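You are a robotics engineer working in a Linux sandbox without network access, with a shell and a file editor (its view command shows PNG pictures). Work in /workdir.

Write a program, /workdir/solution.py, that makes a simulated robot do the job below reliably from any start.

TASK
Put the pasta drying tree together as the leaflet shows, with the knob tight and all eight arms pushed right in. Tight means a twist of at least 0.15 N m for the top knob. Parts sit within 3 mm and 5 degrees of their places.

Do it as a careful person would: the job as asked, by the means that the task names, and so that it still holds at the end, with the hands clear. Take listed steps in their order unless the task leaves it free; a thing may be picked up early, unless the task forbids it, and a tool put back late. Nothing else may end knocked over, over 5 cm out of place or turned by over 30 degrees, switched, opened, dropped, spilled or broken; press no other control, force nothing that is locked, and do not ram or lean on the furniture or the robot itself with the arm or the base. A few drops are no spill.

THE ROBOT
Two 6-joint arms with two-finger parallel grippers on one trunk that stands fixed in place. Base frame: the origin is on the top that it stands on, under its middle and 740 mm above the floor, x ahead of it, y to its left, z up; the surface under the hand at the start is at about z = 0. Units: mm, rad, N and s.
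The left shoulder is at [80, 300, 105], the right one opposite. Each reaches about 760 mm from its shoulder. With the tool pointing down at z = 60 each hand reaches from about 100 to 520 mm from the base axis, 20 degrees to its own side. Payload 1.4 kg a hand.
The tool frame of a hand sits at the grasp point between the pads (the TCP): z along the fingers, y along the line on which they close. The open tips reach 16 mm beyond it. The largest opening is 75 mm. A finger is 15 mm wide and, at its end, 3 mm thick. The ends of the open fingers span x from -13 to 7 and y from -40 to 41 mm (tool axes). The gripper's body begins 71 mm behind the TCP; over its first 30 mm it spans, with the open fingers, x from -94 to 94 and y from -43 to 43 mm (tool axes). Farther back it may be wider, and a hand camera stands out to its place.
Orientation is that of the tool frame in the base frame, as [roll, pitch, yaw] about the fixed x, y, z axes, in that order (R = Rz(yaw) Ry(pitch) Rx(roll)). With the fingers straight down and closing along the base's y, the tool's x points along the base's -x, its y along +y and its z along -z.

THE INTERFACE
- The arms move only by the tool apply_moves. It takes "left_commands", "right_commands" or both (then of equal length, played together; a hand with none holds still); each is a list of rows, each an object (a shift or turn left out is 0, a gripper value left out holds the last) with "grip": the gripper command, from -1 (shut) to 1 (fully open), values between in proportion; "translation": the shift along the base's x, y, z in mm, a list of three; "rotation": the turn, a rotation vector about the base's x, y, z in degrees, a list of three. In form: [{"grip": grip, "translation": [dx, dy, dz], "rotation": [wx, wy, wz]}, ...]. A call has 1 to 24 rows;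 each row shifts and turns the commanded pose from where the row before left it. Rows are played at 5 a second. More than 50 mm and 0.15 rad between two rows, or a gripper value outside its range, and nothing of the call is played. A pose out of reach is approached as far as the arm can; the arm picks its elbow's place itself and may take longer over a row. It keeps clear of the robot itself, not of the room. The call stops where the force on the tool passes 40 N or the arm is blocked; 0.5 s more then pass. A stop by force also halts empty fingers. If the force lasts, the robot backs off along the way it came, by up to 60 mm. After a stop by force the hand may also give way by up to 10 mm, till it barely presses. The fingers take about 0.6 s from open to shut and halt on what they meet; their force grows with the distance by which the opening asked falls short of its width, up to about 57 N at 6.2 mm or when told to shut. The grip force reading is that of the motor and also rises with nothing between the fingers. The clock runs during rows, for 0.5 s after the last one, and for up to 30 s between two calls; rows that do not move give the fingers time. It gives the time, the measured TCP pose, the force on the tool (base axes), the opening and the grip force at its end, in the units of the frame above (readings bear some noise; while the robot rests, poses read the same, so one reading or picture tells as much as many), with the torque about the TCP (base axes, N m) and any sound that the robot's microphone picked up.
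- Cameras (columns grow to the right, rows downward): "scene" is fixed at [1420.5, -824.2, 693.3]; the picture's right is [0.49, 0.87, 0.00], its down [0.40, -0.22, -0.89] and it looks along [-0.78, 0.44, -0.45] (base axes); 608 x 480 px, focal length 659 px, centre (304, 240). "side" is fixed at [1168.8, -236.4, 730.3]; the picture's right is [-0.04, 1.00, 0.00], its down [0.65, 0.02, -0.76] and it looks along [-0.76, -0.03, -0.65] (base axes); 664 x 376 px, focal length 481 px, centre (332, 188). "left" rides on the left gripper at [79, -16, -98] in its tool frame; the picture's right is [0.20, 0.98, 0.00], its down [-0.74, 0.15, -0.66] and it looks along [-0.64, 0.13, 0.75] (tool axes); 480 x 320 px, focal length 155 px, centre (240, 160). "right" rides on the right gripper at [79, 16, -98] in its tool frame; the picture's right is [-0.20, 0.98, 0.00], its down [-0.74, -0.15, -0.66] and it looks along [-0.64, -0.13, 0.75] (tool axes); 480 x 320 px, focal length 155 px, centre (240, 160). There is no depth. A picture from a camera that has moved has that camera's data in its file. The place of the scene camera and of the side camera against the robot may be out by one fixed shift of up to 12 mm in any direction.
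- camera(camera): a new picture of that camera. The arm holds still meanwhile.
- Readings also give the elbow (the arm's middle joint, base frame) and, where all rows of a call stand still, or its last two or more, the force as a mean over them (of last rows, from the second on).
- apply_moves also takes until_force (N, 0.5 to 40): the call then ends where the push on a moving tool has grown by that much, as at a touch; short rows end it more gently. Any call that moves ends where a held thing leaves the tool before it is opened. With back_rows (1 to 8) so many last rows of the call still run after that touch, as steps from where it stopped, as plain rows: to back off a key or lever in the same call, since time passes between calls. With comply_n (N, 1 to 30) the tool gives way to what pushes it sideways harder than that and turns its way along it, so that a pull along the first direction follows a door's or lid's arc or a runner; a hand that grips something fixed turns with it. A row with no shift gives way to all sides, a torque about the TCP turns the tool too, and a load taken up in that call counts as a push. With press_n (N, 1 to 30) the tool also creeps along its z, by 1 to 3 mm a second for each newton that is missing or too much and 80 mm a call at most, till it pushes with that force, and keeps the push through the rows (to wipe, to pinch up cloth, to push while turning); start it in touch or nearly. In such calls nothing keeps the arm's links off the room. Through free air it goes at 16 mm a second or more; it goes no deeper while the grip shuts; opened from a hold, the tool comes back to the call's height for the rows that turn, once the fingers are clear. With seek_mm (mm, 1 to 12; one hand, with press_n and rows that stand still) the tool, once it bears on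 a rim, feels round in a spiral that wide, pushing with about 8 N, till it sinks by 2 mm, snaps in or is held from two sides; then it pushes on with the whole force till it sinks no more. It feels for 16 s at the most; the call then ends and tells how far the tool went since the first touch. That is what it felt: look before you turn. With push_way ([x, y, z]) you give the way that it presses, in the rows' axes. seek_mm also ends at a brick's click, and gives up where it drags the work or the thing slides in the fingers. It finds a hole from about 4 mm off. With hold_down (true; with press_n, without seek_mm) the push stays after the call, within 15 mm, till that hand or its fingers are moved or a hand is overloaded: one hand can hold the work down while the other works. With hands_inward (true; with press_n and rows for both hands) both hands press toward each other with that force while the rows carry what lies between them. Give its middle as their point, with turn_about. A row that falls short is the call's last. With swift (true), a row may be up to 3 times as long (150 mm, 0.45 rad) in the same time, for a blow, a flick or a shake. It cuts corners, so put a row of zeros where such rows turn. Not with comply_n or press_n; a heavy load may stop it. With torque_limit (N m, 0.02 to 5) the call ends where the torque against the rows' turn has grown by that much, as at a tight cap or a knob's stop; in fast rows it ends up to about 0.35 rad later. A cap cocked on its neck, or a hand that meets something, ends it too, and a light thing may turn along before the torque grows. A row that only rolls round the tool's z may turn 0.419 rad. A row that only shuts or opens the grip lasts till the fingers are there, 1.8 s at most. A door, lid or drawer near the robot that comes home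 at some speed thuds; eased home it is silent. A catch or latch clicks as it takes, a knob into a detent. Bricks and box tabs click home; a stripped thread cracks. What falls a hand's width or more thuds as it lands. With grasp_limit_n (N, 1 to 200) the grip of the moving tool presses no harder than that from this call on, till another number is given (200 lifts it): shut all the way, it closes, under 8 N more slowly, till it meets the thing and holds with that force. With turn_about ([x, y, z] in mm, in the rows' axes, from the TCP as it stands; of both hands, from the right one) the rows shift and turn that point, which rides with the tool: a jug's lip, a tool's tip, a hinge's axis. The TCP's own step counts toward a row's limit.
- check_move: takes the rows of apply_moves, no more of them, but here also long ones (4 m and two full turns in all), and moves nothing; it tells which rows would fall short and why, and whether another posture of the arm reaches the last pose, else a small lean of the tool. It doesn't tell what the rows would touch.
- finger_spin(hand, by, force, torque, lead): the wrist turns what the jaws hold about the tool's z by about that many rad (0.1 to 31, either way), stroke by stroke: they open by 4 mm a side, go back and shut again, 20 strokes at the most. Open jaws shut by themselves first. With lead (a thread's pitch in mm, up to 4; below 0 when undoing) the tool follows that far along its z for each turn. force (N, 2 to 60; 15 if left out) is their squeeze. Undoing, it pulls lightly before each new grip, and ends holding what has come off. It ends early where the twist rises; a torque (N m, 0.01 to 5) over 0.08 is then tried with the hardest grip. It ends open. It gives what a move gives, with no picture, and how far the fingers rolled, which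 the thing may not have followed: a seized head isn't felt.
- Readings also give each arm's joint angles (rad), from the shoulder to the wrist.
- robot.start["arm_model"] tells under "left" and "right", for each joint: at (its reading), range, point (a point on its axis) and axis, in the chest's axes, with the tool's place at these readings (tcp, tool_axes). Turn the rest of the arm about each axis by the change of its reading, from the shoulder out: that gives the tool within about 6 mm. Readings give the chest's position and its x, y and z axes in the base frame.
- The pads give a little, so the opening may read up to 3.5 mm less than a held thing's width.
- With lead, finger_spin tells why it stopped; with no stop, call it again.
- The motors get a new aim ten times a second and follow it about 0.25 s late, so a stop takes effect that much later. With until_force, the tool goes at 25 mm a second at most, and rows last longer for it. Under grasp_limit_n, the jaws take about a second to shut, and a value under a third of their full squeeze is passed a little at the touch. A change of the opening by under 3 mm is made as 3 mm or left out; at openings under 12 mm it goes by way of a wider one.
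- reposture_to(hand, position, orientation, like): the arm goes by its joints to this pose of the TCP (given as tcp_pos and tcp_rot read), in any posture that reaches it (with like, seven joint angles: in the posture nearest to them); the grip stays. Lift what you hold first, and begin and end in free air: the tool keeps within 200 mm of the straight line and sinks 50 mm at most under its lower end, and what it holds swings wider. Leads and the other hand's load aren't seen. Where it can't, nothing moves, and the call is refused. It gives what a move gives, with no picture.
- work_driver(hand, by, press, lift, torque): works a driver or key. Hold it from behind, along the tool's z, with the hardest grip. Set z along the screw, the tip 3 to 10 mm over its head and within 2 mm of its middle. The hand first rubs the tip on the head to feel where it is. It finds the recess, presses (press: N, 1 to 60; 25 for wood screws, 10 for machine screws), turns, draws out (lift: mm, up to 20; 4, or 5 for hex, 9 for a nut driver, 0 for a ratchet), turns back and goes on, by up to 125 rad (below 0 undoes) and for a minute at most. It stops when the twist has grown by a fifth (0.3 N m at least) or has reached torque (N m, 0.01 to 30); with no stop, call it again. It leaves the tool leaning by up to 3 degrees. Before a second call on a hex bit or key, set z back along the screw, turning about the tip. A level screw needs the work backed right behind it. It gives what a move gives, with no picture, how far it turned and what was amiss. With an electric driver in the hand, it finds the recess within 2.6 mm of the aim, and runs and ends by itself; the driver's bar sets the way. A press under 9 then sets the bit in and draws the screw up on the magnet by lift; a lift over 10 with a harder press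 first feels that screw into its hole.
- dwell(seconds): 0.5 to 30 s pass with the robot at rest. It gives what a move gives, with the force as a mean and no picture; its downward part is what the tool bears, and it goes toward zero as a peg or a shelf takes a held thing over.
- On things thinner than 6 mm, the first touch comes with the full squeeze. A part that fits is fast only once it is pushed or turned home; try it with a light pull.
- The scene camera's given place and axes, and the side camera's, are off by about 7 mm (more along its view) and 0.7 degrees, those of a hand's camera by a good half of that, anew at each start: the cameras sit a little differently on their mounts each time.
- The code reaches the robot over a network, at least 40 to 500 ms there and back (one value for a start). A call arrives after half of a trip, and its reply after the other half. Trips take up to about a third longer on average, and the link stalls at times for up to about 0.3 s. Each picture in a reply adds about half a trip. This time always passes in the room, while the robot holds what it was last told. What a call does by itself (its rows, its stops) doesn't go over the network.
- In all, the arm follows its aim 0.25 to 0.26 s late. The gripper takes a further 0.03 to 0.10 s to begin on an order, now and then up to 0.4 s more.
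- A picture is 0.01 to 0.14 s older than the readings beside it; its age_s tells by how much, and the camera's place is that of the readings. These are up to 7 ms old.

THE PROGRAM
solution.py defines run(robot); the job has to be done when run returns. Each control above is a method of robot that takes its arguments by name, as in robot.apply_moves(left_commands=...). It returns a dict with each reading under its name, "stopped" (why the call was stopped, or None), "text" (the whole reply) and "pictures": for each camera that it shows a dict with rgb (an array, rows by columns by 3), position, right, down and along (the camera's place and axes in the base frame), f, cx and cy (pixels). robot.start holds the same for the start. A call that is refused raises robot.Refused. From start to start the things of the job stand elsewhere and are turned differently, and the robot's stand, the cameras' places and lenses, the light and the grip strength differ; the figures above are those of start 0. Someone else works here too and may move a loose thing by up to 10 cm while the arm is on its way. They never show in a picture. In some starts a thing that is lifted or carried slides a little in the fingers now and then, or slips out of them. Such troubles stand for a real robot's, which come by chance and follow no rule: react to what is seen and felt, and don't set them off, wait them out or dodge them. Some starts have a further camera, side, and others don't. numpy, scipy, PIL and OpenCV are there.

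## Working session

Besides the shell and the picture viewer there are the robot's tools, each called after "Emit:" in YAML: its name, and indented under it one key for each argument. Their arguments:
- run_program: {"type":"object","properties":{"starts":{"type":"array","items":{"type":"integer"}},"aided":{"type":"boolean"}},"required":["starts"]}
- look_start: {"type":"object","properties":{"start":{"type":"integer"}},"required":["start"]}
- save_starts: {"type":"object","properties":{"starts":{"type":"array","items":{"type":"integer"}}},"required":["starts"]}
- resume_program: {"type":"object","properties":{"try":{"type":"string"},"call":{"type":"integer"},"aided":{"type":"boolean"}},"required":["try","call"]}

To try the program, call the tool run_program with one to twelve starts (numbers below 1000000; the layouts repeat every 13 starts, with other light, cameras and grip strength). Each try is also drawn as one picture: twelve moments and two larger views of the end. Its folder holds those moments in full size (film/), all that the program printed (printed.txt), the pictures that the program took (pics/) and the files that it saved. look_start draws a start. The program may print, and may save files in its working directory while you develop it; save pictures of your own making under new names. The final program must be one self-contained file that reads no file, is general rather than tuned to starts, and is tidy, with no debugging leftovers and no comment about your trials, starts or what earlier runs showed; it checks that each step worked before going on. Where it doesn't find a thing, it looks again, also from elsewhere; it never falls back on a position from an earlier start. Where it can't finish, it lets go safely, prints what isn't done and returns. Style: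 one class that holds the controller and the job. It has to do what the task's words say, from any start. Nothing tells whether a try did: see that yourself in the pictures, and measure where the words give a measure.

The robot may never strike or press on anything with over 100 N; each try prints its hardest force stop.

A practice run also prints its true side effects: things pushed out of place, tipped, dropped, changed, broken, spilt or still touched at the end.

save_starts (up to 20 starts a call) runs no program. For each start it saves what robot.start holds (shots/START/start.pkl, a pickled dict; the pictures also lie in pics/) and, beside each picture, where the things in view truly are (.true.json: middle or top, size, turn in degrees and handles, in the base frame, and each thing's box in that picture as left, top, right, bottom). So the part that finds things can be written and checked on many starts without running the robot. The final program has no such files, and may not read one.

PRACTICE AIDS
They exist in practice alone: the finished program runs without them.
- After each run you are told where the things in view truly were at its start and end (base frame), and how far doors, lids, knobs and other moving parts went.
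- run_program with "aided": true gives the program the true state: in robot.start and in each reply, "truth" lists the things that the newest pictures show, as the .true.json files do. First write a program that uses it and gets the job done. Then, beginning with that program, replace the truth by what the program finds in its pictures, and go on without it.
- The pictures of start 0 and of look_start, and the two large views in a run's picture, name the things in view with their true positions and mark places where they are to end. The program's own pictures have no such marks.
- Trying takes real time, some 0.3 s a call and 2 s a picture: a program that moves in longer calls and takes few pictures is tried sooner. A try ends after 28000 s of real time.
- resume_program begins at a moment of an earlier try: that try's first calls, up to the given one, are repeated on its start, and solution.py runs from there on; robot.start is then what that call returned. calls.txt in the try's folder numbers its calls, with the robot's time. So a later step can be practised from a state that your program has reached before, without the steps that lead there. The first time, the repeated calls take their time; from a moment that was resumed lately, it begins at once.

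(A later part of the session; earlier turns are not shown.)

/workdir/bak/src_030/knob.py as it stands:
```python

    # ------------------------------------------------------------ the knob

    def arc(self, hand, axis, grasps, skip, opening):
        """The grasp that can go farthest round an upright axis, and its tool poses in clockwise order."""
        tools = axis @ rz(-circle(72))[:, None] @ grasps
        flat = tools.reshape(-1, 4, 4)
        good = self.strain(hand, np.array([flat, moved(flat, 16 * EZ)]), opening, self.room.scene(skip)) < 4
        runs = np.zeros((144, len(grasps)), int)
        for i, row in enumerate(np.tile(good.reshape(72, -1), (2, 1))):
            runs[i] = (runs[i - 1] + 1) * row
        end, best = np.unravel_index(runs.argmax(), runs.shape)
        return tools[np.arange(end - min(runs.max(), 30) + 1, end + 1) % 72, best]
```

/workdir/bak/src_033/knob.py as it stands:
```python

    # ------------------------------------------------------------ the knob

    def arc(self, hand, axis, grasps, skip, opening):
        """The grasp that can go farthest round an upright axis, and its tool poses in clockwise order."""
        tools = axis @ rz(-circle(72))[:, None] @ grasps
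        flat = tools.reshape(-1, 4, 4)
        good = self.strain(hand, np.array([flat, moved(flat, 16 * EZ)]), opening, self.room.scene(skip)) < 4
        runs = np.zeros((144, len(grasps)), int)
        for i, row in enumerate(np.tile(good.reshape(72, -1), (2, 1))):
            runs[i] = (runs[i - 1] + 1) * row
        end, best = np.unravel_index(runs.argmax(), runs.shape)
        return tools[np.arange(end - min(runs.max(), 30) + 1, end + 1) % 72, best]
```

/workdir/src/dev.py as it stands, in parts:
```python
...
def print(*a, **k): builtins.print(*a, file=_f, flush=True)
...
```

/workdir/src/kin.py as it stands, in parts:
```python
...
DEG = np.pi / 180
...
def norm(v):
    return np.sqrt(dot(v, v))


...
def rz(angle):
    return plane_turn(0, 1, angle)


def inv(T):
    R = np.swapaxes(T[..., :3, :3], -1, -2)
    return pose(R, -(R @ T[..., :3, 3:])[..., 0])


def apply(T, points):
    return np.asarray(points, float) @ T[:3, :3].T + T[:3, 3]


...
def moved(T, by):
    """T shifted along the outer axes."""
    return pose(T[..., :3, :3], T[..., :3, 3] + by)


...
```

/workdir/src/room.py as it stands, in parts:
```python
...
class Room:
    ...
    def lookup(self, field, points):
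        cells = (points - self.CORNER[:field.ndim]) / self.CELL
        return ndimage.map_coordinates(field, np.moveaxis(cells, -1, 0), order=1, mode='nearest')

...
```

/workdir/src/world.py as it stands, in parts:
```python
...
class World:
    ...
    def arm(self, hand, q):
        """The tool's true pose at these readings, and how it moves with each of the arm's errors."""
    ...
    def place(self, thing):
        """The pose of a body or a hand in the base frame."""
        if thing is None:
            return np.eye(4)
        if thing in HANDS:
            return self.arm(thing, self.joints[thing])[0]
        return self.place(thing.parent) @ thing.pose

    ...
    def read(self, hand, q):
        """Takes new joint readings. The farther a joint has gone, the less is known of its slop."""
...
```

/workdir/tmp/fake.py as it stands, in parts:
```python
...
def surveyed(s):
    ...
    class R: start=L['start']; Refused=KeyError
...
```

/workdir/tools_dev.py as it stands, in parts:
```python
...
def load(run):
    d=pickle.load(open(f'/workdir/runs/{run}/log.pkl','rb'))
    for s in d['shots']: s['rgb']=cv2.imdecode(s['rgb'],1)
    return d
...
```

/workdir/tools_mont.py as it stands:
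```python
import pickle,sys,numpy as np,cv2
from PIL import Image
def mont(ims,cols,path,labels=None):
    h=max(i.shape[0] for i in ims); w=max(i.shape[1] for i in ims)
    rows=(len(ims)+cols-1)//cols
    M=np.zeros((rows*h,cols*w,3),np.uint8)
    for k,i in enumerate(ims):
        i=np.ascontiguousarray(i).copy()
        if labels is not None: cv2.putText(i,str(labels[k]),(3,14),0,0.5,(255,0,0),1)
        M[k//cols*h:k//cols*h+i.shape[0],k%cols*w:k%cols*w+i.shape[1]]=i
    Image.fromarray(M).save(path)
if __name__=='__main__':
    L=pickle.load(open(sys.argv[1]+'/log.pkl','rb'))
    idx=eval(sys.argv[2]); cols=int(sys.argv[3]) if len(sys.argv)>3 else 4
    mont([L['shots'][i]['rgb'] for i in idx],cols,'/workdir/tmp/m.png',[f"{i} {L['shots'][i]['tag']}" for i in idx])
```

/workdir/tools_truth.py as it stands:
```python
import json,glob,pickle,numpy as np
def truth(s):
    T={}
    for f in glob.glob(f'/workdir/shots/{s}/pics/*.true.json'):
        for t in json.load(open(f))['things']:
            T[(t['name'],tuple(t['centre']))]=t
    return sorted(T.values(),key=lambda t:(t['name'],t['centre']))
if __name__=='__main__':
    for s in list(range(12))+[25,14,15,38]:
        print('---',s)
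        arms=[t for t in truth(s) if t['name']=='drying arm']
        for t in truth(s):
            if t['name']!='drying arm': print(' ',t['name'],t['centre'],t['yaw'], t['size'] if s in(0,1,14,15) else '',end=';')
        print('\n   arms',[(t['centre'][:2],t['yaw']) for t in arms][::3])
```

```bash
cd /workdir && cat src/job.py src/knob.py
```

```text
    # ------------------------------------------------------------ choosing grasps

    BACK, UP = 58, 40 * EZ

    @staticmethod
    def gape(width, way=EZ):
        """The opening with which the fingers come to a thing of this width and leave it, by the way that it moves."""
        return min(75.0, width + (22 if width > 20 else 12 if unit(way)[2] > 0.5 else 34))

    def strain(self, hand, stages, opening, scene):
        """What it costs to pass through tool poses (stage, choice); infinite where it can't be done."""
        q = ik(hand, stages)
        spare = leeway(q).min(0)
        cost = np.where(spare > self.room.LEEWAY, 12 * ramp(spare, 25 * DEG, 0) ** 3, np.inf)
        wrist = norm((stages @ pose(p=-TOOL))[..., :2, 3] - BASE[hand][:2]).min(0)
        cost += 4 * ramp(wrist, 150, 50) ** 2 + 2 * ramp(q[..., 2].min(0), 55 * DEG, 20 * DEG) ** 2
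        for failed in self.room.shunned[hand]:
            cost += 5 * ramp(norm((q[0] - failed) * JOINT_REACH), 150, 30)
        room = np.full(len(cost), np.inf)
        for stage in q:
            fit = np.isfinite(cost)
            if fit.any():
                room[fit] = np.minimum(room[fit], self.room.clearance(hand, stage[fit], opening, scene))
                cost[room < 1.5] = np.inf
        return cost + 5 * ramp(room, 12, 0) ** 2

    def fitness(self, hand, tools, way, width, scene):
        """The cost of tool poses at which a part is taken or left. If it moves sideways, the camera has to lead."""
        sideways = unit(way)[2] < 0.5
        cost, leads = np.full(len(tools), np.inf), (tools[:, :3, 0] @ unit(way) <= -0.4) | ~sideways
        T = tools[leads]
        stages = np.array([T, T @ shift(z=-self.BACK), moved(T, way)])
        cost[leads] = self.strain(hand, stages, self.gape(width, way), scene)
        return cost + sideways * (3 * ramp(tools[:, :3, 2] @ unit(way), -0.35, 0.1) + 2 * tools[:, 2, 1] ** 2)

    def rate(self, hand, part, places, way):
        """For each grasp of a part: the least cost of having it at one of these places, from where it moves by
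        way, and the grasp's symmetric twin that has this cost."""
        poses, widths, _ = part.shape.grasps
        twins = part.shape.symmetries[:, None] @ poses
        tools = (np.reshape(places, (-1, 1, 1, 4, 4)) @ twins).reshape(-1, len(poses), 4, 4)
        cost, scene = np.full(tools.shape[:2], np.inf), self.room.scene([part])
        for width in np.unique(widths):
            chosen = (widths == width) & (tools[..., 2, 2] < 0.6)
            cost[chosen] = self.fitness(hand, tools[chosen], way, width, scene)
        return cost.min(0), twins[cost.argmin(0) % len(twins), np.arange(len(poses))]

    def rates(self, part, places, way=UP):
        return {hand: self.rate(hand, part, places, way) for hand in HANDS}

    def rates_here(self, part):
        return self.rates(part, self.world.place(part), self.way_out(part))

    def way_out(self, part):
        """The move that frees a part: upward, or out of its socket."""
        if part.parent and part.root().fitted:
            return 40 * unit((self.world.place(part) - self.world.place(part.parent))[:3, 3] * [1, 1, 0])
        return self.UP

    @staticmethod
    def choose(part, start, goal):
        """The best grasp to take a part from one rated place to another: its cost, hand, pose and width."""
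        _, widths, costs = part.shape.grasps
        totals = {hand: costs + start[hand][0] + goal[hand][0] for hand in HANDS}
        hand = min(totals, key=lambda hand: totals[hand].min())
        best = totals[hand].argmin()
        return totals[hand][best], hand, start[hand][1][best], widths[best]

    def twins(self, hand, goals, way):
        """Goals for the held part with their symmetric twins, and what each costs."""
        part = self.held[hand]
        goals = (np.reshape(goals, (-1, 1, 4, 4)) @ part.shape.symmetries).reshape(-1, 4, 4)
        return goals, self.fitness(hand, goals @ inv(part.pose), way, self.width[hand], self.room.scene([part]))

    def twin(self, hand, goals, way):
        """That one of the goals and their twins which best suits the part as it is held."""
        goals, cost = self.twins(hand, goals, way)
        if np.isinf(cost.min()):
            raise Failure(f"the {self.held[hand].name} can't be put in its place as it is held")
        return goals[cost.argmin()]

    def spots(self, part, count):
        """Some poses in which a part could lie on the table, clear of everything and of the tree's site."""
        rng, room, shape, n = self.rng, self.room, part.shape, 4000
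        spots = shift(rng.uniform(80, 620, n), rng.uniform(-700, 220, n)) @ rz(rng.uniform(0, 2 * np.pi, n))
        spots = spots @ np.array(shape.rests)[rng.integers(len(shape.rests), size=n)]
        centres, radii = carry(spots, shape.balls), shape.balls[:, 3]
        apart = np.minimum(room.lookup(room.table, centres[..., :2]), norm(centres - self.site[:3, 3]) - 125)
        for other, T in room.scene([part]):
            apart = np.minimum(apart, to_boxes(apply(inv(T), centres), other.boxes))
        return spots[np.argsort(-np.minimum((apart - radii).min(1), 30), kind='stable')[:count]]

    # ------------------------------------------------------------ taking and leaving

    def fetch(self, part, goals, way=UP):
        """Gets a part into a hand that can take it to one of the goals, by way of the table if need be."""
        for hand, held in self.held.items():
            if held is part and self.twins(hand, goals, way)[1].min() < 20:
                return hand
            if held:
                self.put(hand, self.spots(held, 150))
        for fair in (14, 22, 30):
            self.locate(part)
            start, goal = self.rates_here(part), self.rates(part, goals, way)
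            direct, detours = self.choose(part, start, goal), []
            for spot in self.spots(part, 70) if direct[0] > fair else ():
                between = self.rates(part, spot)
                first = self.choose(part, start, between)
                detours.append((first[0] + min(self.choose(part, between, goal)[0], 1000) + 5, first, spot))
                if detours[-1][0] < fair:
                    break
            cost, first, spot = min(detours, key=lambda detour: detour[0], default=(np.inf, None, None))
            self.say('FETCH', part.name, 'direct %.1f' % direct[0], direct[1], 'detour %.1f' % cost, first and (round(first[0], 1), first[1], spot[:3, 3])) #D
            if direct[0] < cost:
                self.pick(direct[1], part, *direct[2:])
                return direct[1]
            if np.isinf(cost):
                break
            self.pick(first[1], part, *first[2:])
            self.put(first[1], spot)
        raise Failure(f'there is no way to grasp the {part.name}')

    def take(self, hand, part, grasp, width, opening, force):
        """Closes the fingers on a part, with the tool at a pose in the part's frame."""
        world = self.world
        planned = world.place(part) @ grasp
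        self.say('TAKE', hand, part.name, untwist(grasp) * U, ik(hand, planned) / DEG) #D
        self.grip(hand, opening)
        self.travel(hand, planned @ shift(z=-self.BACK), planned)
        if not self.expect(part, hand):
            raise Failure(f"the {part.name} doesn't show")
        tool = world.place(part) @ grasp
        self.say('hover', untwist(inv(planned) @ tool) * U, np.sqrt(np.diag(world.doubt(part, hand))) * U) #D
        if gap(tool, planned)[0] > 15 or gap(tool, planned)[1] > 8 * DEG:
            raise Failure(f'the {part.name} has moved')
        try:
            self.approach(hand, tool, 24 * tool[:3, 2])
            self.expect(part, hand)
            miss, turn = gap(world.place(hand), world.place(part) @ grasp)
            self.say('at grasp', untwist(inv(world.place(hand)) @ world.place(part) @ grasp) * U) #D
            if miss > 12 or turn > 8 * DEG:
                raise Failure(f'the {part.name} has moved')
            if miss > 3 or part.fitted:
                self.settle(hand, world.place(part) @ grasp)
            if not width - 5 < self.grip(hand, 0, force) < width + 3:
                raise Failure(f'the fingers missed the {part.name}')
        except Failure:
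            self.release(hand, opening)
            world.jog(part, 3)
            raise

    def pick(self, hand, part, grasp, width):
        """Takes a part and lifts it."""
        world, way = self.world, self.way_out(part)
        self.take(hand, part, grasp, width, self.gape(width, way), 8 if part.name == 'dowel' else 40)
        world.hold(part, hand)
        world.loosen(part, sigmas((0.7, 4, 0.7), (4, 1.5, 4)), world.place(hand))
        world.constrain(part, hand, grasp, world.place(hand), sigmas((np.inf, 0.4, np.inf), (0.5, np.inf, 0.5)))
        self.held[hand], self.width[hand] = part, width
        self.slide(hand, moved(world.place(hand), way))
        self.examine(hand)
        self.say('lifted', world.opening[hand], untwist(part.pose @ grasp) * U, np.sqrt(np.diag(world.doubt(part, hand))) * U) #D

    def examine(self, hand):
        """Finds how the held part sits in the fingers, where it may have slid."""
        part = self.held[hand]
        for scale in (0.5, 5, 12):
            self.world.jog(part, scale)
            if part in self.look(hand):
                return
        self.call('dwell', seconds=0.5)
        self.check_holds()
        if part.misses > 1:
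            raise Failure(f"the {part.name} doesn't show in the fingers")

    def release(self, hand, opening):
        self.held[hand] = None
        self.grip(hand, opening)
        self.back_out(hand, self.world.place(hand) @ shift(z=-self.BACK))

    def put(self, hand, goals):
        """Sets the held part down on the table."""
        world, part = self.world, self.held[hand]
        goal = self.twin(hand, goals, self.UP)
        self.travel(hand, moved(goal, self.UP) @ inv(part.pose), goal @ inv(part.pose))
        with suppress(Failure):
            self.examine(hand)
        self.check_holds()
        self.slide(hand, moved(goal, -1.5 * EZ) @ inv(part.pose))
        self.say('put', part.name, untwist(inv(goal) @ world.place(part)) * U) #D
        world.lay(part, goal, sigmas((4, 4, 0), (0, 0, 2.5)))
        self.release(hand, self.gape(self.width[hand]))
        self.expect(part, hand)

    # ------------------------------------------------------------ the feet, the post and what goes on it

    def choose_site(self):
        """Where the lower foot is to lie, and the parts that are in the way there."""
        world, room = self.world, self.room
        x, y, yaw = grid(np.arange(200, 440, 10), np.arange(-280, 40, 10), circle(24)[:12])
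        sites = shift(x, y) @ rz(yaw)
        foot = world.part['lower foot'].shape.balls[:, :3]
        cross = carry(sites, np.vstack([foot, apply(rz(np.pi / 2), foot)]))
        cost = np.hypot(x - 300, y + 100) / 25 + 100 * ramp(room.lookup(room.table, cross[..., :2]).min(1), 25, 5)
        nearness = {}
        for part in world.parts:
            if part.name != 'lower foot':
                balls = cross[:, :len(foot) * (1 if part.name == 'upper foot' else 2)]
                nearness[part] = ramp(to_boxes(apply(inv(world.place(part)), balls), part.shape.boxes).min(1), 40, 20)
                cost += (8 if part.name in world.part else 100) * nearness[part]
        best = cost.argmin()
        self.say('site', cost.min(), x[best], y[best], yaw[best] / DEG, [(p.name, n[best]) for p, n in nearness.items() if n[best]]) #D
        return sites[best], [part for part, near in nearness.items() if near[best] > 0.5]

    def lay_foot(self):
        """Clears a site that both arms reach well, and lays the lower foot there."""
        world, foot = self.world, self.world.part['lower foot']
        for body in world.bodies:
            if body.shape:
                self.locate(body)
        self.site, blockers = self.choose_site()
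        for part in blockers:
            spots = self.spots(part, 8)
            self.put(self.fetch(part, spots), spots)
        self.put(self.fetch(foot, self.site), self.site)
        foot.fitted = True

    def watch(self, hand, points, tools, near, liking):
        """Brings the other hand's camera to where it shows these points, if it can. Gives the cameras that do."""
        watched = self.view(OTHER[hand], points, near, near + 130, liking, [self.arm_at(hand, np.array(tools))])
        return [hand] + [OTHER[hand]] * watched

    def mate(self, hand, joint, seat):
        """Lowers the held part into a twin of its seat, watched by both hands. Gives the cameras that show it."""
        world, part, base = self.world, self.held[hand], self.world.part[joint.base]
        nose = (joint.mouth - joint.depth) * EZ
        tip, above = apply(inv(seat), nose), joint.clear + 12

        def tool(height, aside=(0, 0)):
            return world.place(base) @ moved(seat, (*aside, height)) @ inv(part.pose)

        def offset():
            return apply(inv(world.place(base)) @ world.place(part), tip) - nose

        def press(height, aside=(0, 0)):
            self.settle(hand, tool(height, aside), learning=0)
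            self.say('  pressed', height, aside, offset(), self.reply[hand + '_ft_force']) #D
            world.jog(base, 0.5)
            world.jog(part, 0.4)
            seen = self.look(*cameras)
            self.say('  looked', offset(), part in seen, base in seen) #D
            return offset()[2]

        planned = tool(above)
        self.travel(hand, planned, tool(0))
        self.examine(hand)
        mouth = apply(world.place(base), np.outer(joint.mouth + np.array([-12, 0, 12]), EZ))
        own = unit(world.place(world.cameras[hand])[:3, 3] - mouth[1])
        cameras = self.watch(hand, mouth, [tool(joint.depth), tool(0), tool(above)], 130,
                             lambda away: -3 * (away @ own) ** 2 - 2 * away[:, 2] ** 2)
        self.expect(base, *cameras)
        self.say('MATE', part.name, cameras, offset(), ik(hand, tool(0)) / DEG) #D
        if gap(planned, tool(above))[0] > 25 or gap(planned, tool(above))[1] > 15 * DEG:
            raise Failure(f'the {base.name} has moved')
        try:
            self.slide(hand, tool(above), tool(joint.depth + 5))
            self.settle(hand, tool(joint.depth + 5), 3, apply(part.pose, tip))
            self.look(*cameras)
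            self.say('  over', offset(), np.sqrt(np.diag(world.doubt(part, base))) * U) #D
            for aside in ((0, 0), (0.8, 0), (-0.8, 0), (0, 0.8), (0, -0.8)):
                self.slide(hand, tool(joint.depth + 1.5, aside))
                if press(joint.depth - 5, aside) < joint.depth - min(2.5, 0.2 * joint.depth):
                    break
                self.slide(hand, tool(joint.depth + 5))
                self.look(*cameras)
            else:
                raise Failure(f"the {part.name} doesn't go in")
            if joint.depth > 5:
                self.slide(hand, tool(-2), pace=6)
                if press(-3) > 2.5 and press(-6) > 2.5:
                    raise Failure(f"the {part.name} doesn't go right down")
        except Failure:
            if self.held[hand]:
                self.back_out(hand, tool(above))
            else:
                self.seat(part, joint, [hand])
            raise
        return cameras

    def seat(self, part, joint, cameras):
        """Leaves a part in its seat, and makes sure that it stays there."""
        world, hand = self.world, cameras[0]
        world.reset(part, world.part[joint.base], joint.seat, sigmas(0.5, 0.7),
                    scatter(sigmas((0.25, 0.25, 0.05), joint.play)))
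        self.release(hand, self.gape(self.width[hand]))
        world.jog(part, 0.5)
        shown = self.expect(part, *cameras)
        self.say('SEATED', part.name, shown, untwist(inv(joint.seat) @ part.pose) * U, self.true(part.name)) #D
        part.fitted = True

    def fit(self, name):
        world, joint = self.world, self.JOINTS[name]
        part, base, way = world.part[name], world.part[joint.base], (joint.clear + 12) * EZ
        self.locate(base)
        hand = self.fetch(part, world.place(base) @ joint.seat, way)
        seat = inv(world.place(base)) @ self.twin(hand, world.place(base) @ joint.seat, way)
        self.seat(part, joint, self.mate(hand, joint, seat))

    # ------------------------------------------------------------ the knob

    KNOB_HOME, KNOB_GAPE, STEP = 292, 56, 5 * DEG
    KNOB_GRASPS = shift(z=22) @ ry(np.pi - np.arange(50, 95, 10) * DEG)
    TIGHT, DRAG = 0.25, 0.10  # N m: the twist aimed for, and the least that the wrists' friction adds to its reading

    def arc(self, hand, axis, grasps):
        """The tool poses, in clockwise order, of the grasp that can go farthest round an upright axis."""
        count = round(2 * np.pi / self.STEP)
        tools = axis @ rz(-circle(count))[:, None] @ grasps
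        flat, scene = tools.reshape(-1, 4, 4), self.room.scene([self.world.part['knob']])
        cost = self.strain(hand, np.array([flat, moved(flat, 22 * EZ)]), self.KNOB_GAPE, scene)
        runs = np.zeros((2 * count, len(grasps)), int)
        for i, row in enumerate(np.tile(cost.reshape(count, -1) < max(4, cost.min() + 3), (2, 1))):
            runs[i] = (runs[i - 1] + 1) * row
        end, best = np.unravel_index(runs.argmax(), runs.shape)
        return tools[np.arange(end - min(runs.max(), 26) + 1, end + 1) % count, best]

    def start_knob(self):
        """Sets the knob on its stud and gives it a first turn."""
        world, joint = self.world, self.JOINTS['knob']
        knob, post = world.part['knob'], world.part['post']
        self.locate(post)
        top = world.place(post) @ joint.seat
        hand = self.fetch(knob, top, 22 * EZ)
        arc = self.arc(hand, top, inv(knob.pose)[None])
        ends = np.array([arc @ shift(z=-self.BACK)])
        arc = arc[:1 + np.flatnonzero(np.isfinite(self.strain(hand, ends, self.KNOB_GAPE, None))).max(initial=-1)][-13:]
        self.say('first turn', len(arc)) #D
        if len(arc) < 5:
            self.working = hand, ik(hand, self.twin(hand, top, 22 * EZ) @ inv(knob.pose))
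            raise Failure("the knob can't be turned as it is held")
        seats = inv(world.place(post)) @ arc @ knob.pose
        cameras = self.mate(hand, joint, seats[0])
        with suppress(Failure):
            self.slide(hand, *(world.place(post) @ moved(seats[1:], -2 * EZ) @ inv(knob.pose)))
        self.seat(knob, joint, cameras)

    def brace(self, hand, reserved):
        """Holds the post still, clear of reserved balls."""
        world, post = self.world, self.world.part['post']
        poses, _, costs = post.shape.grasps
        grasps = (post.shape.symmetries[:, None] @ poses).reshape(-1, 4, 4)
        tools = world.place(post) @ grasps
        cost = np.tile(costs, 4) + self.fitness(hand, tools, 0.1 * EZ, 28, self.room.scene([post]))
        fit = np.isfinite(cost)
        if not fit.any():
            raise NoWay(f"the {hand} hand can't hold the post")
        cost[fit] += 20 * ramp(self.room.clearance(hand, ik(hand, tools[fit]), 50, None, others=[reserved]), 45, 10)
        self.say('brace', hand, cost.min()) #D
        self.take(hand, post, grasps[cost.argmin()], 28, 50, 40)
        self.bracing = hand

    def tighten(self):
        """Screws the knob down with one hand while the other holds the post."""
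        world, knob = self.world, self.world.part['knob']
        self.locate(knob)
        arcs = {hand: self.arc(hand, world.place(knob), self.KNOB_GRASPS) for hand in HANDS}
        hand = max(HANDS, key=lambda hand: len(arcs[hand]) - 6 * len(self.room.shunned[hand]))
        self.say('TIGHTEN', hand, {h: len(a) for h, a in arcs.items()}) #D
        if len(arcs[hand]) < 6:
            raise Failure('there is no way to turn the knob')
        arc, middle = inv(world.place(knob)) @ arcs[hand], len(arcs[hand]) // 2
        entries = np.array([moved(arc[middle] @ shift(z=-back), up * EZ) for back, up in ((30, 30), (0, 40), (50, 0))])
        entry = entries[self.strain(hand, world.place(knob) @ entries[None], 75, self.room.scene()).argmin()]
        self.grip(hand, self.KNOB_GAPE)
        self.park(hand)
        self.brace(OTHER[hand], self.arm_at(hand, arcs[hand][::3]))
        try:
            self.travel(hand, world.place(knob) @ entry, world.place(knob) @ arc[middle])
            world.jog(knob)
            self.expect(knob, hand)
            try:
                self.slide(hand, *(world.place(knob) @ np.array([entry, *arc[middle::-1]])))
                self.screw(hand, arc)
            finally:
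                self.grip(hand, self.KNOB_GAPE)
                at = gap(world.place(knob) @ arc, world.place(hand))[1].argmin()
                way = arc[np.linspace(at, middle, abs(at - middle) + 1).astype(int)]
                self.back_out(hand, *(world.place(knob) @ np.array([*way, entry])))
        finally:
            self.bracing = None
            self.release(OTHER[hand], 50)
            world.jog(knob)
        self.tight = True

    def screw(self, hand, arc):
        """Turns the knob stroke by stroke, from the arc's start, until both wrists feel that it is tight."""
        world, knob = self.world, self.world.part['knob']
        drags, hard = [self.DRAG], 0
        for _ in range(round(10 * 2 * np.pi / self.STEP / (len(arc) - 1))):
            world.jog(knob, 0.5)
            world.loosen(knob, sigmas((0, 0, 0.1), 0))
            self.expect(knob, hand)
            if gap(world.place(hand), world.place(knob) @ arc[0])[0] > 2.5:
                self.settle(hand, world.place(knob) @ arc[0])
            self.say(' stroke', untwist(inv(world.place(knob) @ arc[0]) @ world.place(hand)) * U, knob.pose[:3, 3], self.true('knob')) #D
            if not 29 < self.grip(hand, 0, 45 if hard < 2 else 200) < 37:
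                raise Failure('the fingers missed the knob')
            down = knob.pose[2, 3] < self.KNOB_HOME + 1.8
            for stretch in np.array_split(arc[1:], len(arc) // 6 if down or hard else 1):
                self.slide(hand, *(world.place(knob) @ stretch), pace=30)
                reading = (self.reply[hand + '_moment'][2] - self.reply[OTHER[hand] + '_moment'][2]) / 2
                twist_ = reading - max(self.DRAG, np.median(drags))
                self.say('   twist %.2f' % twist_, self.reply[hand + '_moment'][2], self.reply[OTHER[hand] + '_moment'][2], self.reply[hand + '_ft_force']) #D
                if (down or hard > 1) and twist_ > (self.TIGHT if hard < 5 else 0.7 * self.TIGHT):
                    return
            self.grip(hand, self.KNOB_GAPE)
            if twist_ > 0.1:
                hard += 1
            else:
                drags.append(reading)
            knob.pose[2, 3] = max(knob.pose[2, 3] - (len(arc) - 1) * self.STEP / (2 * np.pi), self.KNOB_HOME - 0.3)
            self.slide(hand, *(world.place(knob) @ arc[-2::-1]), pace=40)
        raise Failure("the knob doesn't get tight")
```

```bash
cd /workdir && cat src/arms.py; cat tools_dev.py; cat tmp/dbg3.py; cat lg
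```

```text
    # ------------------------------------------------------------ the arms of the tree

    SOCKETS = rz(circle(4)) @ shift(29, 0, 13) @ ry(np.pi / 2)  # at the mouth, with z outward and x downward
    DEPTH = 17

    def mouth(self, socket):
        return self.world.place(self.world.part[socket[0]]) @ self.SOCKETS[socket[1]]

    def aim_at(self, socket):
        """The pose of a dowel that is right in a socket, and the way out of there."""
        mouth = self.mouth(socket)
        return mouth @ shift(z=85 - self.DEPTH), 40 * mouth[:3, 2]

    def pair(self):
        """The dowel and the socket to take next, such that those left over suit one another too."""
        world = self.world
        sockets = [socket for socket, dowel in self.arms.items() if not dowel]
        due = [socket for socket in sockets if socket[0] == sockets[0][0]]
        for hand, dowel in self.held.items():
            if dowel:
                return dowel, min(due, key=lambda socket: self.twins(hand, *self.aim_at(socket))[1].min())
        dowels = [dowel for dowel in world.dowels if not dowel.fitted]
        for dowel in dowels:
            self.locate(dowel)
        starts = [self.rates_here(dowel) for dowel in dowels]
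        goals = [self.rates(dowels[0], *self.aim_at(socket)) for socket in sockets]
        cost = np.minimum([[self.choose(dowels[0], start, goal)[0] for start in starts] for goal in goals], 40)
        under = ramp(np.array([norm((world.place(dowel) - self.site)[:2, 3]) for dowel in dowels]), 350, 150)
        chosen = linear_sum_assignment(cost + 6 * np.outer([socket not in due for socket in sockets], under))[1]
        i = max(range(len(due)), key=lambda i: (cost[i, chosen[i]] < 40) * (cost[i, chosen[i]] + 6 * under[chosen[i]]))
        self.say('PAIR', [(s[0][0] + str(s[1]), world.dowels.index(dowels[j]), round(cost[k, j], 1)) for k, (s, j) in enumerate(zip(sockets, chosen))], i) #D
        return dowels[chosen[i]], sockets[i]

    def add_arm(self):
        self.locate(self.world.part['post'])
        dowel, socket = self.pair()
        self.plant(self.fetch(dowel, *self.aim_at(socket)), socket)

    def plant(self, hand, socket):
        """Pushes the held dowel into a socket, following the tree as it gives way, until it goes no deeper."""
        world, dowel, hub = self.world, self.held[hand], self.world.part[socket[0]]
        mouth = self.mouth(socket)
        seat = inv(mouth) @ self.twin(hand, *self.aim_at(socket))
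        tip, lift = apply(inv(seat), -self.DEPTH * EZ), 0.6

        def tool(depth):
            return self.mouth(socket) @ moved(seat, (-lift * (depth < 9), 0, self.DEPTH - depth)) @ inv(dowel.pose)

        def offset():
            """How far the dowel's tip is above, beside and inside the mouth."""
            return apply(inv(self.mouth(socket)) @ world.place(dowel), tip) * [-1, 1, -1]

        def push():
            start, goal, before = self.mouth(socket), tool(5), 0
            for _ in range(8):
                self.slide(hand, blend(world.place(hand), goal, np.array(0.45)))
                self.settle(hand, goal, learning=0.8)
                world.jog(hub, 0.9)
                world.jog(dowel, 0.4)
                seen = self.look(*cameras)
                depth, given = offset()[2], -(inv(start) @ self.mouth(socket))[2, 3]
                self.say('  pushed', offset(), 'given %.1f' % given, dowel in seen, hub in seen, self.truth_in(hub, self.SOCKETS[socket[1]])) #D
                short = self.DEPTH - depth
                if (short < 0.7 and given > 2) or (short < 2 and depth - before < 1 and given > 6):
                    return True
                if given > 20:
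                    break
                goal, before = tool(depth + np.clip(13 - given, 1, 6)), depth
            return False

        planned = tool(-30)
        self.travel(hand, planned, tool(25))
        self.examine(hand)
        across = unit(np.cross(world.place(world.cameras[hand])[:3, 3] - mouth[:3, 3], mouth[:3, 2]))
        cameras = self.watch(hand, apply(mouth, np.outer((2, 14, 40), EZ)),
                             [tool(-30), tool(25), tool(20) @ shift(z=-self.BACK)], 110,
                             lambda away: 3 * (away @ across) ** 2 - 3 * (away @ mouth[:3, 2] - 0.45) ** 2)
        self.expect(hub, *cameras)
        self.say('PLANT', hand, socket, cameras, offset(), ik(hand, tool(0)) / DEG) #D
        if gap(planned, tool(-30))[0] > 25 or gap(planned, tool(-30))[1] > 15 * DEG:
            raise Failure('the tree has moved')
        try:
            self.slide(hand, tool(-24), tool(-8))
            for _ in range(3):
                self.settle(hand, tool(-8), 2, apply(dowel.pose, tip), 0.5)
                self.look(*cameras)
                self.say('  before', offset()) #D
                if norm(offset()[:2] - (lift, 0)) < 1.5:
                    break
            sag = self.sag[hand].copy()
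            home = push()
            self.sag[hand] = sag
            if not home:
                raise Failure("an arm doesn't go in")
        except Failure:
            self.back_out(hand, tool(-30))
            world.jog(hub)
            raise
        pivot = self.SOCKETS[socket[1]] @ shift(z=-8)
        world.reset(dowel, hub, pivot @ ry(3 * DEG) @ shift(z=93 - self.DEPTH), sigmas((0.2, 0.2, 1.5), 0.1),
                    scatter(sigmas((0, 0, 0.3), (0.3, 0.3, 0)), shift(z=-76)))
        world.loosen(dowel, sigmas(0, (1, 1, 0)), world.place(hub) @ pivot)
        self.release(hand, self.gape(12, mouth[:3, 2]))
        world.jog(hub)
        self.expect(dowel, *cameras)
        self.say('PLANTED', socket, '%.1f' % self.depth(socket, dowel), self.truth_in(hub, self.SOCKETS[socket[1]])) #D
        self.arms[socket], dowel.fitted, self.checked = dowel, True, False

    def depth(self, socket, dowel):
        return -(inv(self.mouth(socket)) @ self.world.place(dowel) @ shift(z=-85))[2, 3]

    def check_arms(self):
        """Looks at each arm once more; one that is gone or has crept out has to be put in again."""
        world = self.world
        for dowel in self.arms.values():
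            world.loosen(dowel, sigmas((0, 0, 2.5), 0))
        seen = Counter()
        for socket, dowel in self.arms.items():
            for _ in range(2):
                if seen[dowel] < 2:
                    seen.update(self.look_at(apply(self.mouth(socket), 70 * EZ), 170, 300))
        for socket, dowel in self.arms.items():
            self.say('CHECK', socket, seen[dowel], dowel.misses, '%.1f' % self.depth(socket, dowel), self.truth_in(world.part[socket[0]], self.SOCKETS[socket[1]])) #D
            gone = not seen[dowel] and dowel.misses > 1
            if gone or self.depth(socket, dowel) < self.DEPTH - 3:
                self.arms[socket], dowel.fitted = None, False
            if gone:
                world.lose(dowel)
        self.checked = True

    # ------------------------------------------------------------ the job

    def todo(self):
        """The steps that aren't done yet, in the leaflet's order."""
        part = self.world.part
        steps = [('look over the table', self.explored, self.explore),
                 ('lay the lower foot', part['lower foot'].fitted, self.lay_foot)]
        steps += [(f'fit the {name}', part[name].fitted, self.start_knob if name == 'knob' else partial(self.fit, name))
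                  for name in self.JOINTS]
        steps += [('tighten the knob', self.tight, self.tighten)]
        steps += [(f'push in arm {i + 1}', i < sum(map(bool, self.arms.values())), self.add_arm) for i in range(8)]
        steps += [('check the arms', self.checked, self.check_arms)]
        return [(name, step) for name, done, step in steps if not done]

    def recover(self):
        """Gets the arms out of the way after a failure, and takes a fresh look."""
        world = self.world
        if self.working:
            self.room.shunned[self.working[0]].append(self.working[1])
        self.call('dwell', seconds=1)
        with suppress(Failure):
            self.check_holds()
        if self.explored:
            for hand in HANDS:
                with suppress(Failure):
                    self.park(hand)
            self.look(*world.cameras)

    def finish(self):
        """Puts down what is still held and draws both arms back."""
        for hand in HANDS if self.explored else ():
            for _ in range(3):
                with suppress(Failure):
                    if self.held[hand]:
                        self.put(hand, self.spots(self.held[hand], 300))
                    self.park(hand)
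                    break

    def assemble(self):
        tries, failure = Counter(), None
        while (todo := self.todo()) and tries[todo[0][0]] < self.TRIES:
            name, step = todo[0]
            tries[name] += 1
            self.say('STEP', name, tries[name]) #D
            try:
                if failure:
                    self.recover()
                self.working = None
                step()
                self.room.forgive()
                failure = None
            except Failure as error:
                failure = error
                self.say('FAILURE', error) #D
        self.finish()
        if todo:
            print(f"Not done: {', '.join(name for name, _ in todo)}." + (f' At the last try {failure}.' * bool(failure)))


def run(robot):
    Assembler(robot).assemble()
import pickle,time,sys
import numpy as np
U=np.array([1,1,1,57.3,57.3,57.3])
for _f in ('kin','shapes','picture','finder','world','room'): exec(compile(open(f'/workdir/src/{_f}.py').read(),f'/workdir/src/{_f}.py','exec'))
from tools_mont import mont
from tools_truth import truth
np.set_printoptions(precision=2,suppress=True,linewidth=200)
NAMES={'lower cross foot':'lower foot','upper cross foot':'upper foot','pasta tree post':'post','pale hub':'pale hub','dark hub':'dark hub','spacer collar':'collar','top knob':'knob','drying arm':'dowel'}
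def true_pose(t):
    c=np.array(t['centre']);R=rz(t['yaw']*DEG)
    if t['name']=='pasta tree post': R=R@rx(-np.pi/2); return moved(R,c-150*R[:3,2])
    if t['name']=='drying arm': return moved(R@rx(np.pi/2),c)
    return moved(R,[c[0],c[1],0])
def overlay(W,name,pic,rgb,k=2,seen=()):
    im=cv2.resize(np.asarray(rgb),None,fx=k,fy=k,interpolation=cv2.INTER_CUBIC); back=inv(W.place(W.cameras[name]))
    for p in W.parts:
        if not len(p.shape.edges): continue
        X=back@W.place(p); o=Outline(pic,p.shape,X,W.screen(name,[p]))
        if len(o.points):
            for u in o.at(X)[0]: cv2.circle(im,tuple(np.round((u+.5)*k-.5).astype(int)),1,(0,0,255) if p in seen else (255,0,0),-1)
    return im
def load(run):
    d=pickle.load(open(f'/workdir/runs/{run}/log.pkl','rb'))
    for s in d['shots']: s['rgb']=cv2.imdecode(s['rgb'],1)
    return d
def replay(W,s):
    for h in HANDS: W.read(h,s['joints'][h]); W.opening[h]=s['opening'][h]
    return W.develop(s['cam'],s)
def showmap(R,T=()):
    im=np.zeros(R.CELLS+(3,),np.uint8); im[R.table>-5]=(60,140,60); h=R.heights; im[h>0]=np.clip(np.stack([80+h*.6,h*.3,h*.3],-1),0,255)[h>0]
    im=cv2.resize(im,None,fx=2,fy=2,interpolation=cv2.INTER_NEAREST)
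    for t in T:
        c=(np.array(t['centre'][:2])-R.CORNER[:2])/5
        if t['name']=='leaflet': cv2.polylines(im,[np.int32((apply(rz(t['yaw']*DEG),[(210,96,0),(-210,96,0),(-210,-96,0),(210,-96,0)])[:,:2]/5+c)[:,::-1])],True,(255,255,255))
        else: cv2.circle(im,(int(c[1]),int(c[0])),3,(255,255,0),-1)
    return im[::-1,::-1]
def errors(W,T0):
    """position error of each part against the truth"""
    out=[]
    for t in T0:
        n=NAMES.get(t['name'])
        if not n: continue
        P=true_pose(t); c=[p for p in W.parts if p.name==n]
        if not c: out.append((n,None,None)); continue
        p=min(c,key=lambda p:norm(apply(W.place(p),p.shape.middle)-t['centre']))
        out.append((n,norm(apply(W.place(p),p.shape.middle)-apply(P,p.shape.middle)),(gap(W.place(p)@p.shape.symmetries,P)[1].min()/DEG) if n not in('collar','knob','dowel') else np.arccos(min(1,abs(W.place(p)[:3,2]@P[:3,2])))/DEG))
    return out
import sys; sys.argv=sys.argv[:1]
__name__='x'; exec(open('/workdir/tmp/fake.py').read())
ims=[]
for s,name in ((5,'post'),(25,'pale hub')):
    d=surveyed(s); W=d.world; p=W.part[name]
    im=showmap(d.room,truth(s))[::-1,::-1].copy()
    for b in W.parts:
        for box in b.shape.boxes:
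            c=apply(W.place(b),box_corners(box[None]))[:,:2]; cv2.polylines(im,[np.int32(hull((c-d.room.CORNER[:2])[:,::-1]/5))],True,(255,200,100))
    ims.append(cv2.resize(im[::-1,::-1],None,fx=2,fy=2,interpolation=cv2.INTER_NEAREST))
    t=time.time(); r=d.rates_here(p); print(name,{h:(r[h][0].min(),np.isfinite(r[h][0]).sum()) for h in HANDS},time.time()-t)
    for h in HANDS:
        G=(p.shape.symmetries[:,None]@p.shape.grasps[0]).reshape(-1,4,4); T=W.place(p)@G; T=T[T[:,2,2]<0.6]
        st=np.array([T,T@shift(z=-58),moved(T,40*EZ)]); q=ik(h,st); ok=leeway(q).min(0)>5*DEG; print(h,len(T),'reach',ok.sum())
        if not ok.any(): continue
        q=q[:,ok]; R=d.room; o=d.gape(p.shape.grasps[1].max())
        f=lambda sc:np.min([R.clearance(h,x,o,sc) for x in q],0)
        print('  own',(f(None)>1.5).sum(),'map',(f([])>1.5).sum(),f([]).max(),'all',f(R.scene([p])).max(),[(b.name,round(f([(b.shape,W.place(b))]).max(),1)) for b in W.parts if b is not p and f([(b.shape,W.place(b))]).max()<f([]).max()-0.1])
cv2.imwrite('tmp/m.png',np.hstack(ims)[...,::-1])
#!/bin/bash
# lg run [from] : compact log
cut -c1-${W:-200} /workdir/runs/$1/log.txt | sed 's/  */ /g; s/np.float64//g' | grep -v '^ *\(File\|~\|self\|\^\|Traceback\)' | tail -n +${2:-1}
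```

```bash
cd /workdir && (nohup ./py tmp/fake.py 1 2 3 6 7 8 9 10 11 > tmp/fake_a.txt 2>&1 &) ; cat > tmp/l.py <<'E'
from tools_truth import truth
import numpy as np
for s in (0,1,2,3,4,5,6,7,8,9,10,11,25):
    print(s,[(t['name'][:9],[round(x) for x in t['centre']],t['yaw'],t.get('size')) for t in truth(s) if t['name'] not in ('lower cross foot','upper cross foot','pasta tree post','pale hub','dark hub','spacer collar','top knob','drying arm')])
E
./py tmp/l.py; ls shots/5/pics
```

```text
0 [('leaflet', [426, -649, 133], 134.0, [420.0, 193.0, 265.0])]
1 [('dowel res', [629, -432, 8], -102.0, [112.0, 128.0, 17.0])]
2 [('dowel res', [653, -408, 8], -122.0, [112.0, 128.0, 17.0])]
3 [('dowel res', [667, -380, 8], -130.0, [112.0, 128.0, 17.0])]
4 [('dowel res', [272, 104, 8], -175.0, [112.0, 128.0, 17.0])]
5 [('leaflet', [283, -582, 133], 136.0, [420.0, 193.0, 265.0])]
6 [('dowel res', [673, -372, 8], -148.0, [112.0, 128.0, 17.0])]
7 [('dowel res', [603, -349, 8], -124.0, [112.0, 128.0, 17.0])]
8 [('dowel res', [291, 90, 8], -177.0, [112.0, 128.0, 17.0])]
9 [('dowel res', [300, 78, 8], 161.0, [112.0, 128.0, 17.0])]
10 [('leaflet', [358, -617, 133], 130.0, [420.0, 193.0, 265.0])]
11 [('dowel res', [179, 104, 8], -154.0, [112.0, 128.0, 17.0]), ('dowel res', [690, -447, 8], -153.0, [112.0, 128.0, 17.0])]
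25 [('leaflet', [389, -601, 133], 140.0, [420.0, 193.0, 265.0])]
000_left.json
000_left.png
000_left.true.json
000_right.json
000_right.png
000_right.true.json
000_scene.json
000_scene.png
000_scene.true.json
000_side.json
000_side.png
000_side.true.json
```

```bash
cd /workdir && cat > tmp/v.py <<'E'
exec(open('/workdir/tools_dev.py').read())
rows=[]
for s in (5,25):
    L=load(f'031_start{s}')
    sh=[x for x in L['shots'] if x['cam']=='scene'][0]
    ims=[cv2.resize(sh['rgb'],(405,320))]+[L['shots'][i]['rgb'] for i in (-10,-6,-5)]
    rows.append(np.hstack(ims))
cv2.imwrite('tmp/m.png',np.vstack(rows)[...,::-1])
E
./py tmp/v.py
```

```text
(no output)
```

View /workdir/tmp/m.png

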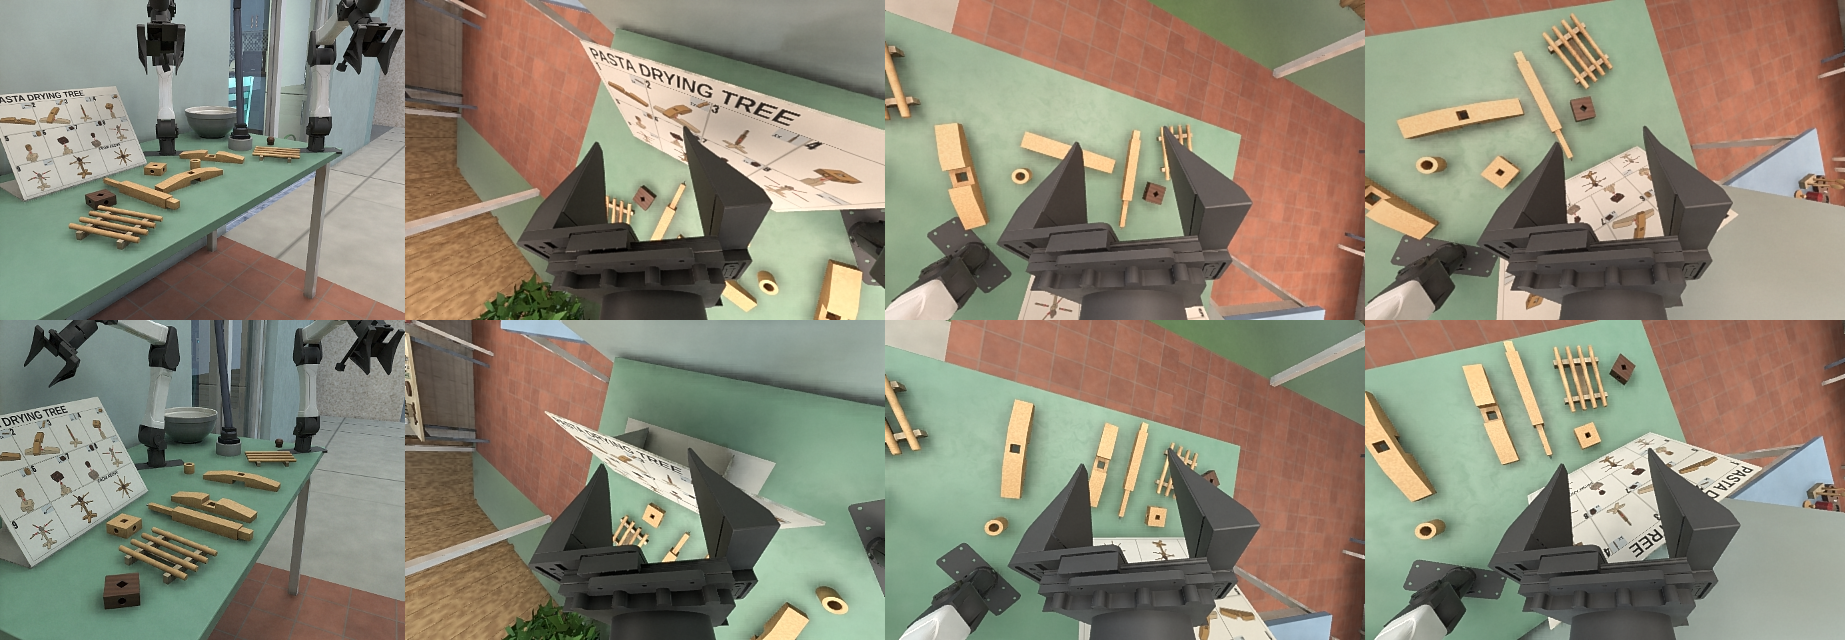

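```bash
cd /workdir && cat > tmp/v.py <<'E'
import sys; sys.argv=sys.argv[:1]
__name__='x'; exec(open('/workdir/tmp/fake.py').read())
for s,name in ((5,'post'),(25,'pale hub')):
    d=surveyed(s); W=d.world; R=d.room; p=W.part[name]
    t=[t for t in truth(s) if t['name']=='leaflet'][0]; L=moved(rz(t['yaw']*DEG),np.r_[t['centre'][:2],0])
    c=apply(inv(L),apply(W.place(p),p.shape.middle)); print(s,'part in leaflet frame',c)
    sg=np.sign(c[1])
    for x in (c[0],):
      ys=sg*np.arange(-120,200,20); zs=np.arange(280,-1,-40)
      P=apply(L,np.array([[(x,y,z) for y in ys] for z in zs]).reshape(-1,3)).reshape(len(zs),len(ys),3)
      votes=np.zeros((4,)+P.shape[:2],int)
      for name_, q, f, centre, kinds in R.views:
            camera = W.cameras[name_].pose
            seen = apply(inv(camera if q is None else W.arm(name_, q)[0] @ camera), P)
            pixels = np.rint(centre + f * seen[..., :2] / np.maximum(seen[..., 2:], 1e-3))
            shown = (seen[..., 2] > 30) & np.all((pixels >= 0) & (pixels < kinds.shape[::-1]), -1)
            shown &= (norm(seen) < 750) | (q is None)
            kind = np.zeros(shown.shape, np.uint8)
            kind[shown] = kinds[tuple(pixels[shown].astype(int).T[::-1])]
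            votes += kind == np.arange(4)[:, None, None]
      print('    ',' '.join('%6d'%y for y in ys*sg))
      for i,z in enumerate(zs): print('%4d'%z,' '.join('%2d/%d/%d'%tuple(votes[1:,i,j]) for j in range(len(ys))))
      print('   h',' '.join('%6d'%h for h in R.lookup(R.heights.astype(float),P[0,:,:2])))
E
./py tmp/v.py; cat tmp/fake_a.txt
```

```text
5 part in leaflet frame [  10.24 -281.81   13.99]
       -120   -100    -80    -60    -40    -20      0     20     40     60     80    100    120    140    160    180
 280  5/0/0  5/0/0  4/0/1  5/0/0  5/0/0  5/0/0  4/0/0  4/1/0  4/0/1  5/0/0  5/0/0  6/0/0  6/0/0  4/0/2  2/0/4  2/0/4
 240  5/0/0  4/0/1  4/0/1  6/0/0  6/0/0  6/0/0  5/0/0  6/0/0  6/0/1  6/0/1  5/1/0  6/1/0  6/1/0  4/1/2  4/1/2  3/1/2
 200  5/0/0  4/0/1  6/0/0  6/0/0  6/0/0  7/0/0  6/0/0  6/0/0  7/0/0  6/0/1  7/1/0  6/1/0  4/2/1  4/1/2  4/1/2  4/1/1
 160  4/0/1  4/0/1  6/0/0  6/0/0  7/0/0  7/0/0  7/0/0  6/0/0  6/0/0  6/0/1  7/0/1  7/0/0  4/0/3  5/0/3  4/1/3  4/1/3
 120  4/0/1  5/0/0  6/0/0  7/0/0  7/0/0  7/0/0  7/0/0  6/0/0  6/0/0  7/0/0  7/0/1  7/1/0  5/0/3  5/1/2  4/2/2  4/2/2
  80  4/0/1  6/0/0  6/0/0  7/0/0  7/0/0  7/0/0  7/0/0  6/0/0  6/0/0  7/0/0  7/0/0  7/0/2  5/1/3  4/2/2  2/2/4  2/2/5
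  40  6/0/0  6/0/0  7/0/0  7/0/0  7/0/0  7/0/0  7/0/0  6/0/0  7/0/0  7/0/0  8/0/0  5/0/3  4/0/5  2/3/4  2/3/4  2/2/4
   0  6/0/0  6/0/0  6/0/0  7/0/0  7/0/0  7/0/0  7/0/0  7/0/0  8/0/0  8/0/0  8/0/0  0/0/9  0/2/7  0/6/3  0/6/2  0/6/2
   h    290    289    252    290    290    290    290    280    283    290    290    290    290      0      0      0
25 part in leaflet frame [ -15.09 -177.28   12.93]
       -120   -100    -80    -60    -40    -20      0     20     40     60     80    100    120    140    160    180
 280  3/0/1  3/0/1  3/0/1  3/0/1  3/0/0  3/0/0  3/0/0  3/0/0  3/0/0  5/0/0  6/0/0  5/0/1  4/0/2  4/0/2  4/0/2  4/2/0
 240  4/0/1  4/0/1  5/0/0  3/0/0  4/0/0  4/0/0  5/0/0  4/0/1  5/0/1  5/1/1  6/1/1  6/1/0  4/1/2  4/1/2  4/1/2  4/1/2
 200  4/0/1  5/0/1  6/0/0  5/0/0  5/0/0  6/0/0  7/0/0  7/0/0  7/0/1  6/0/1  6/1/1  6/1/1  4/1/2  4/1/2  4/1/2  4/3/0
 160  4/0/1  4/0/1  6/0/0  6/0/0  5/0/0  8/0/0  8/0/0  8/0/0  8/0/0  7/0/1  7/0/1  6/1/1  4/1/3  4/1/2  4/1/2  4/1/2
 120  4/0/1  4/0/1  5/0/0  6/0/0  7/0/0  8/0/0  8/0/0  8/0/0  8/0/0  7/0/1  7/0/1  7/0/1  4/0/4  4/0/3  4/1/3  2/1/5
  80  4/0/1  4/0/1  6/0/0  6/0/0  7/0/0  7/0/0  7/0/0  7/0/0  8/0/0  8/0/0  7/0/1  5/2/1  4/1/3  4/3/2  2/2/4  2/4/3
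  40  4/0/1  5/0/1  7/0/0  7/0/0  7/0/0  7/0/0  7/0/0  7/0/0  7/0/0  7/0/0  7/0/0  6/1/1  4/0/4  2/1/6  0/6/2  0/8/0
   0  5/0/1  5/0/1  7/0/0  7/0/0  7/0/0  7/0/0  7/0/0  7/0/0  7/0/0  8/0/0  9/0/0  7/0/2  0/0/9  0/6/3  0/9/0  0/8/0
   h    222    240    254    278    290    290    290    290    290    290    290    290      0      0      0      0
```

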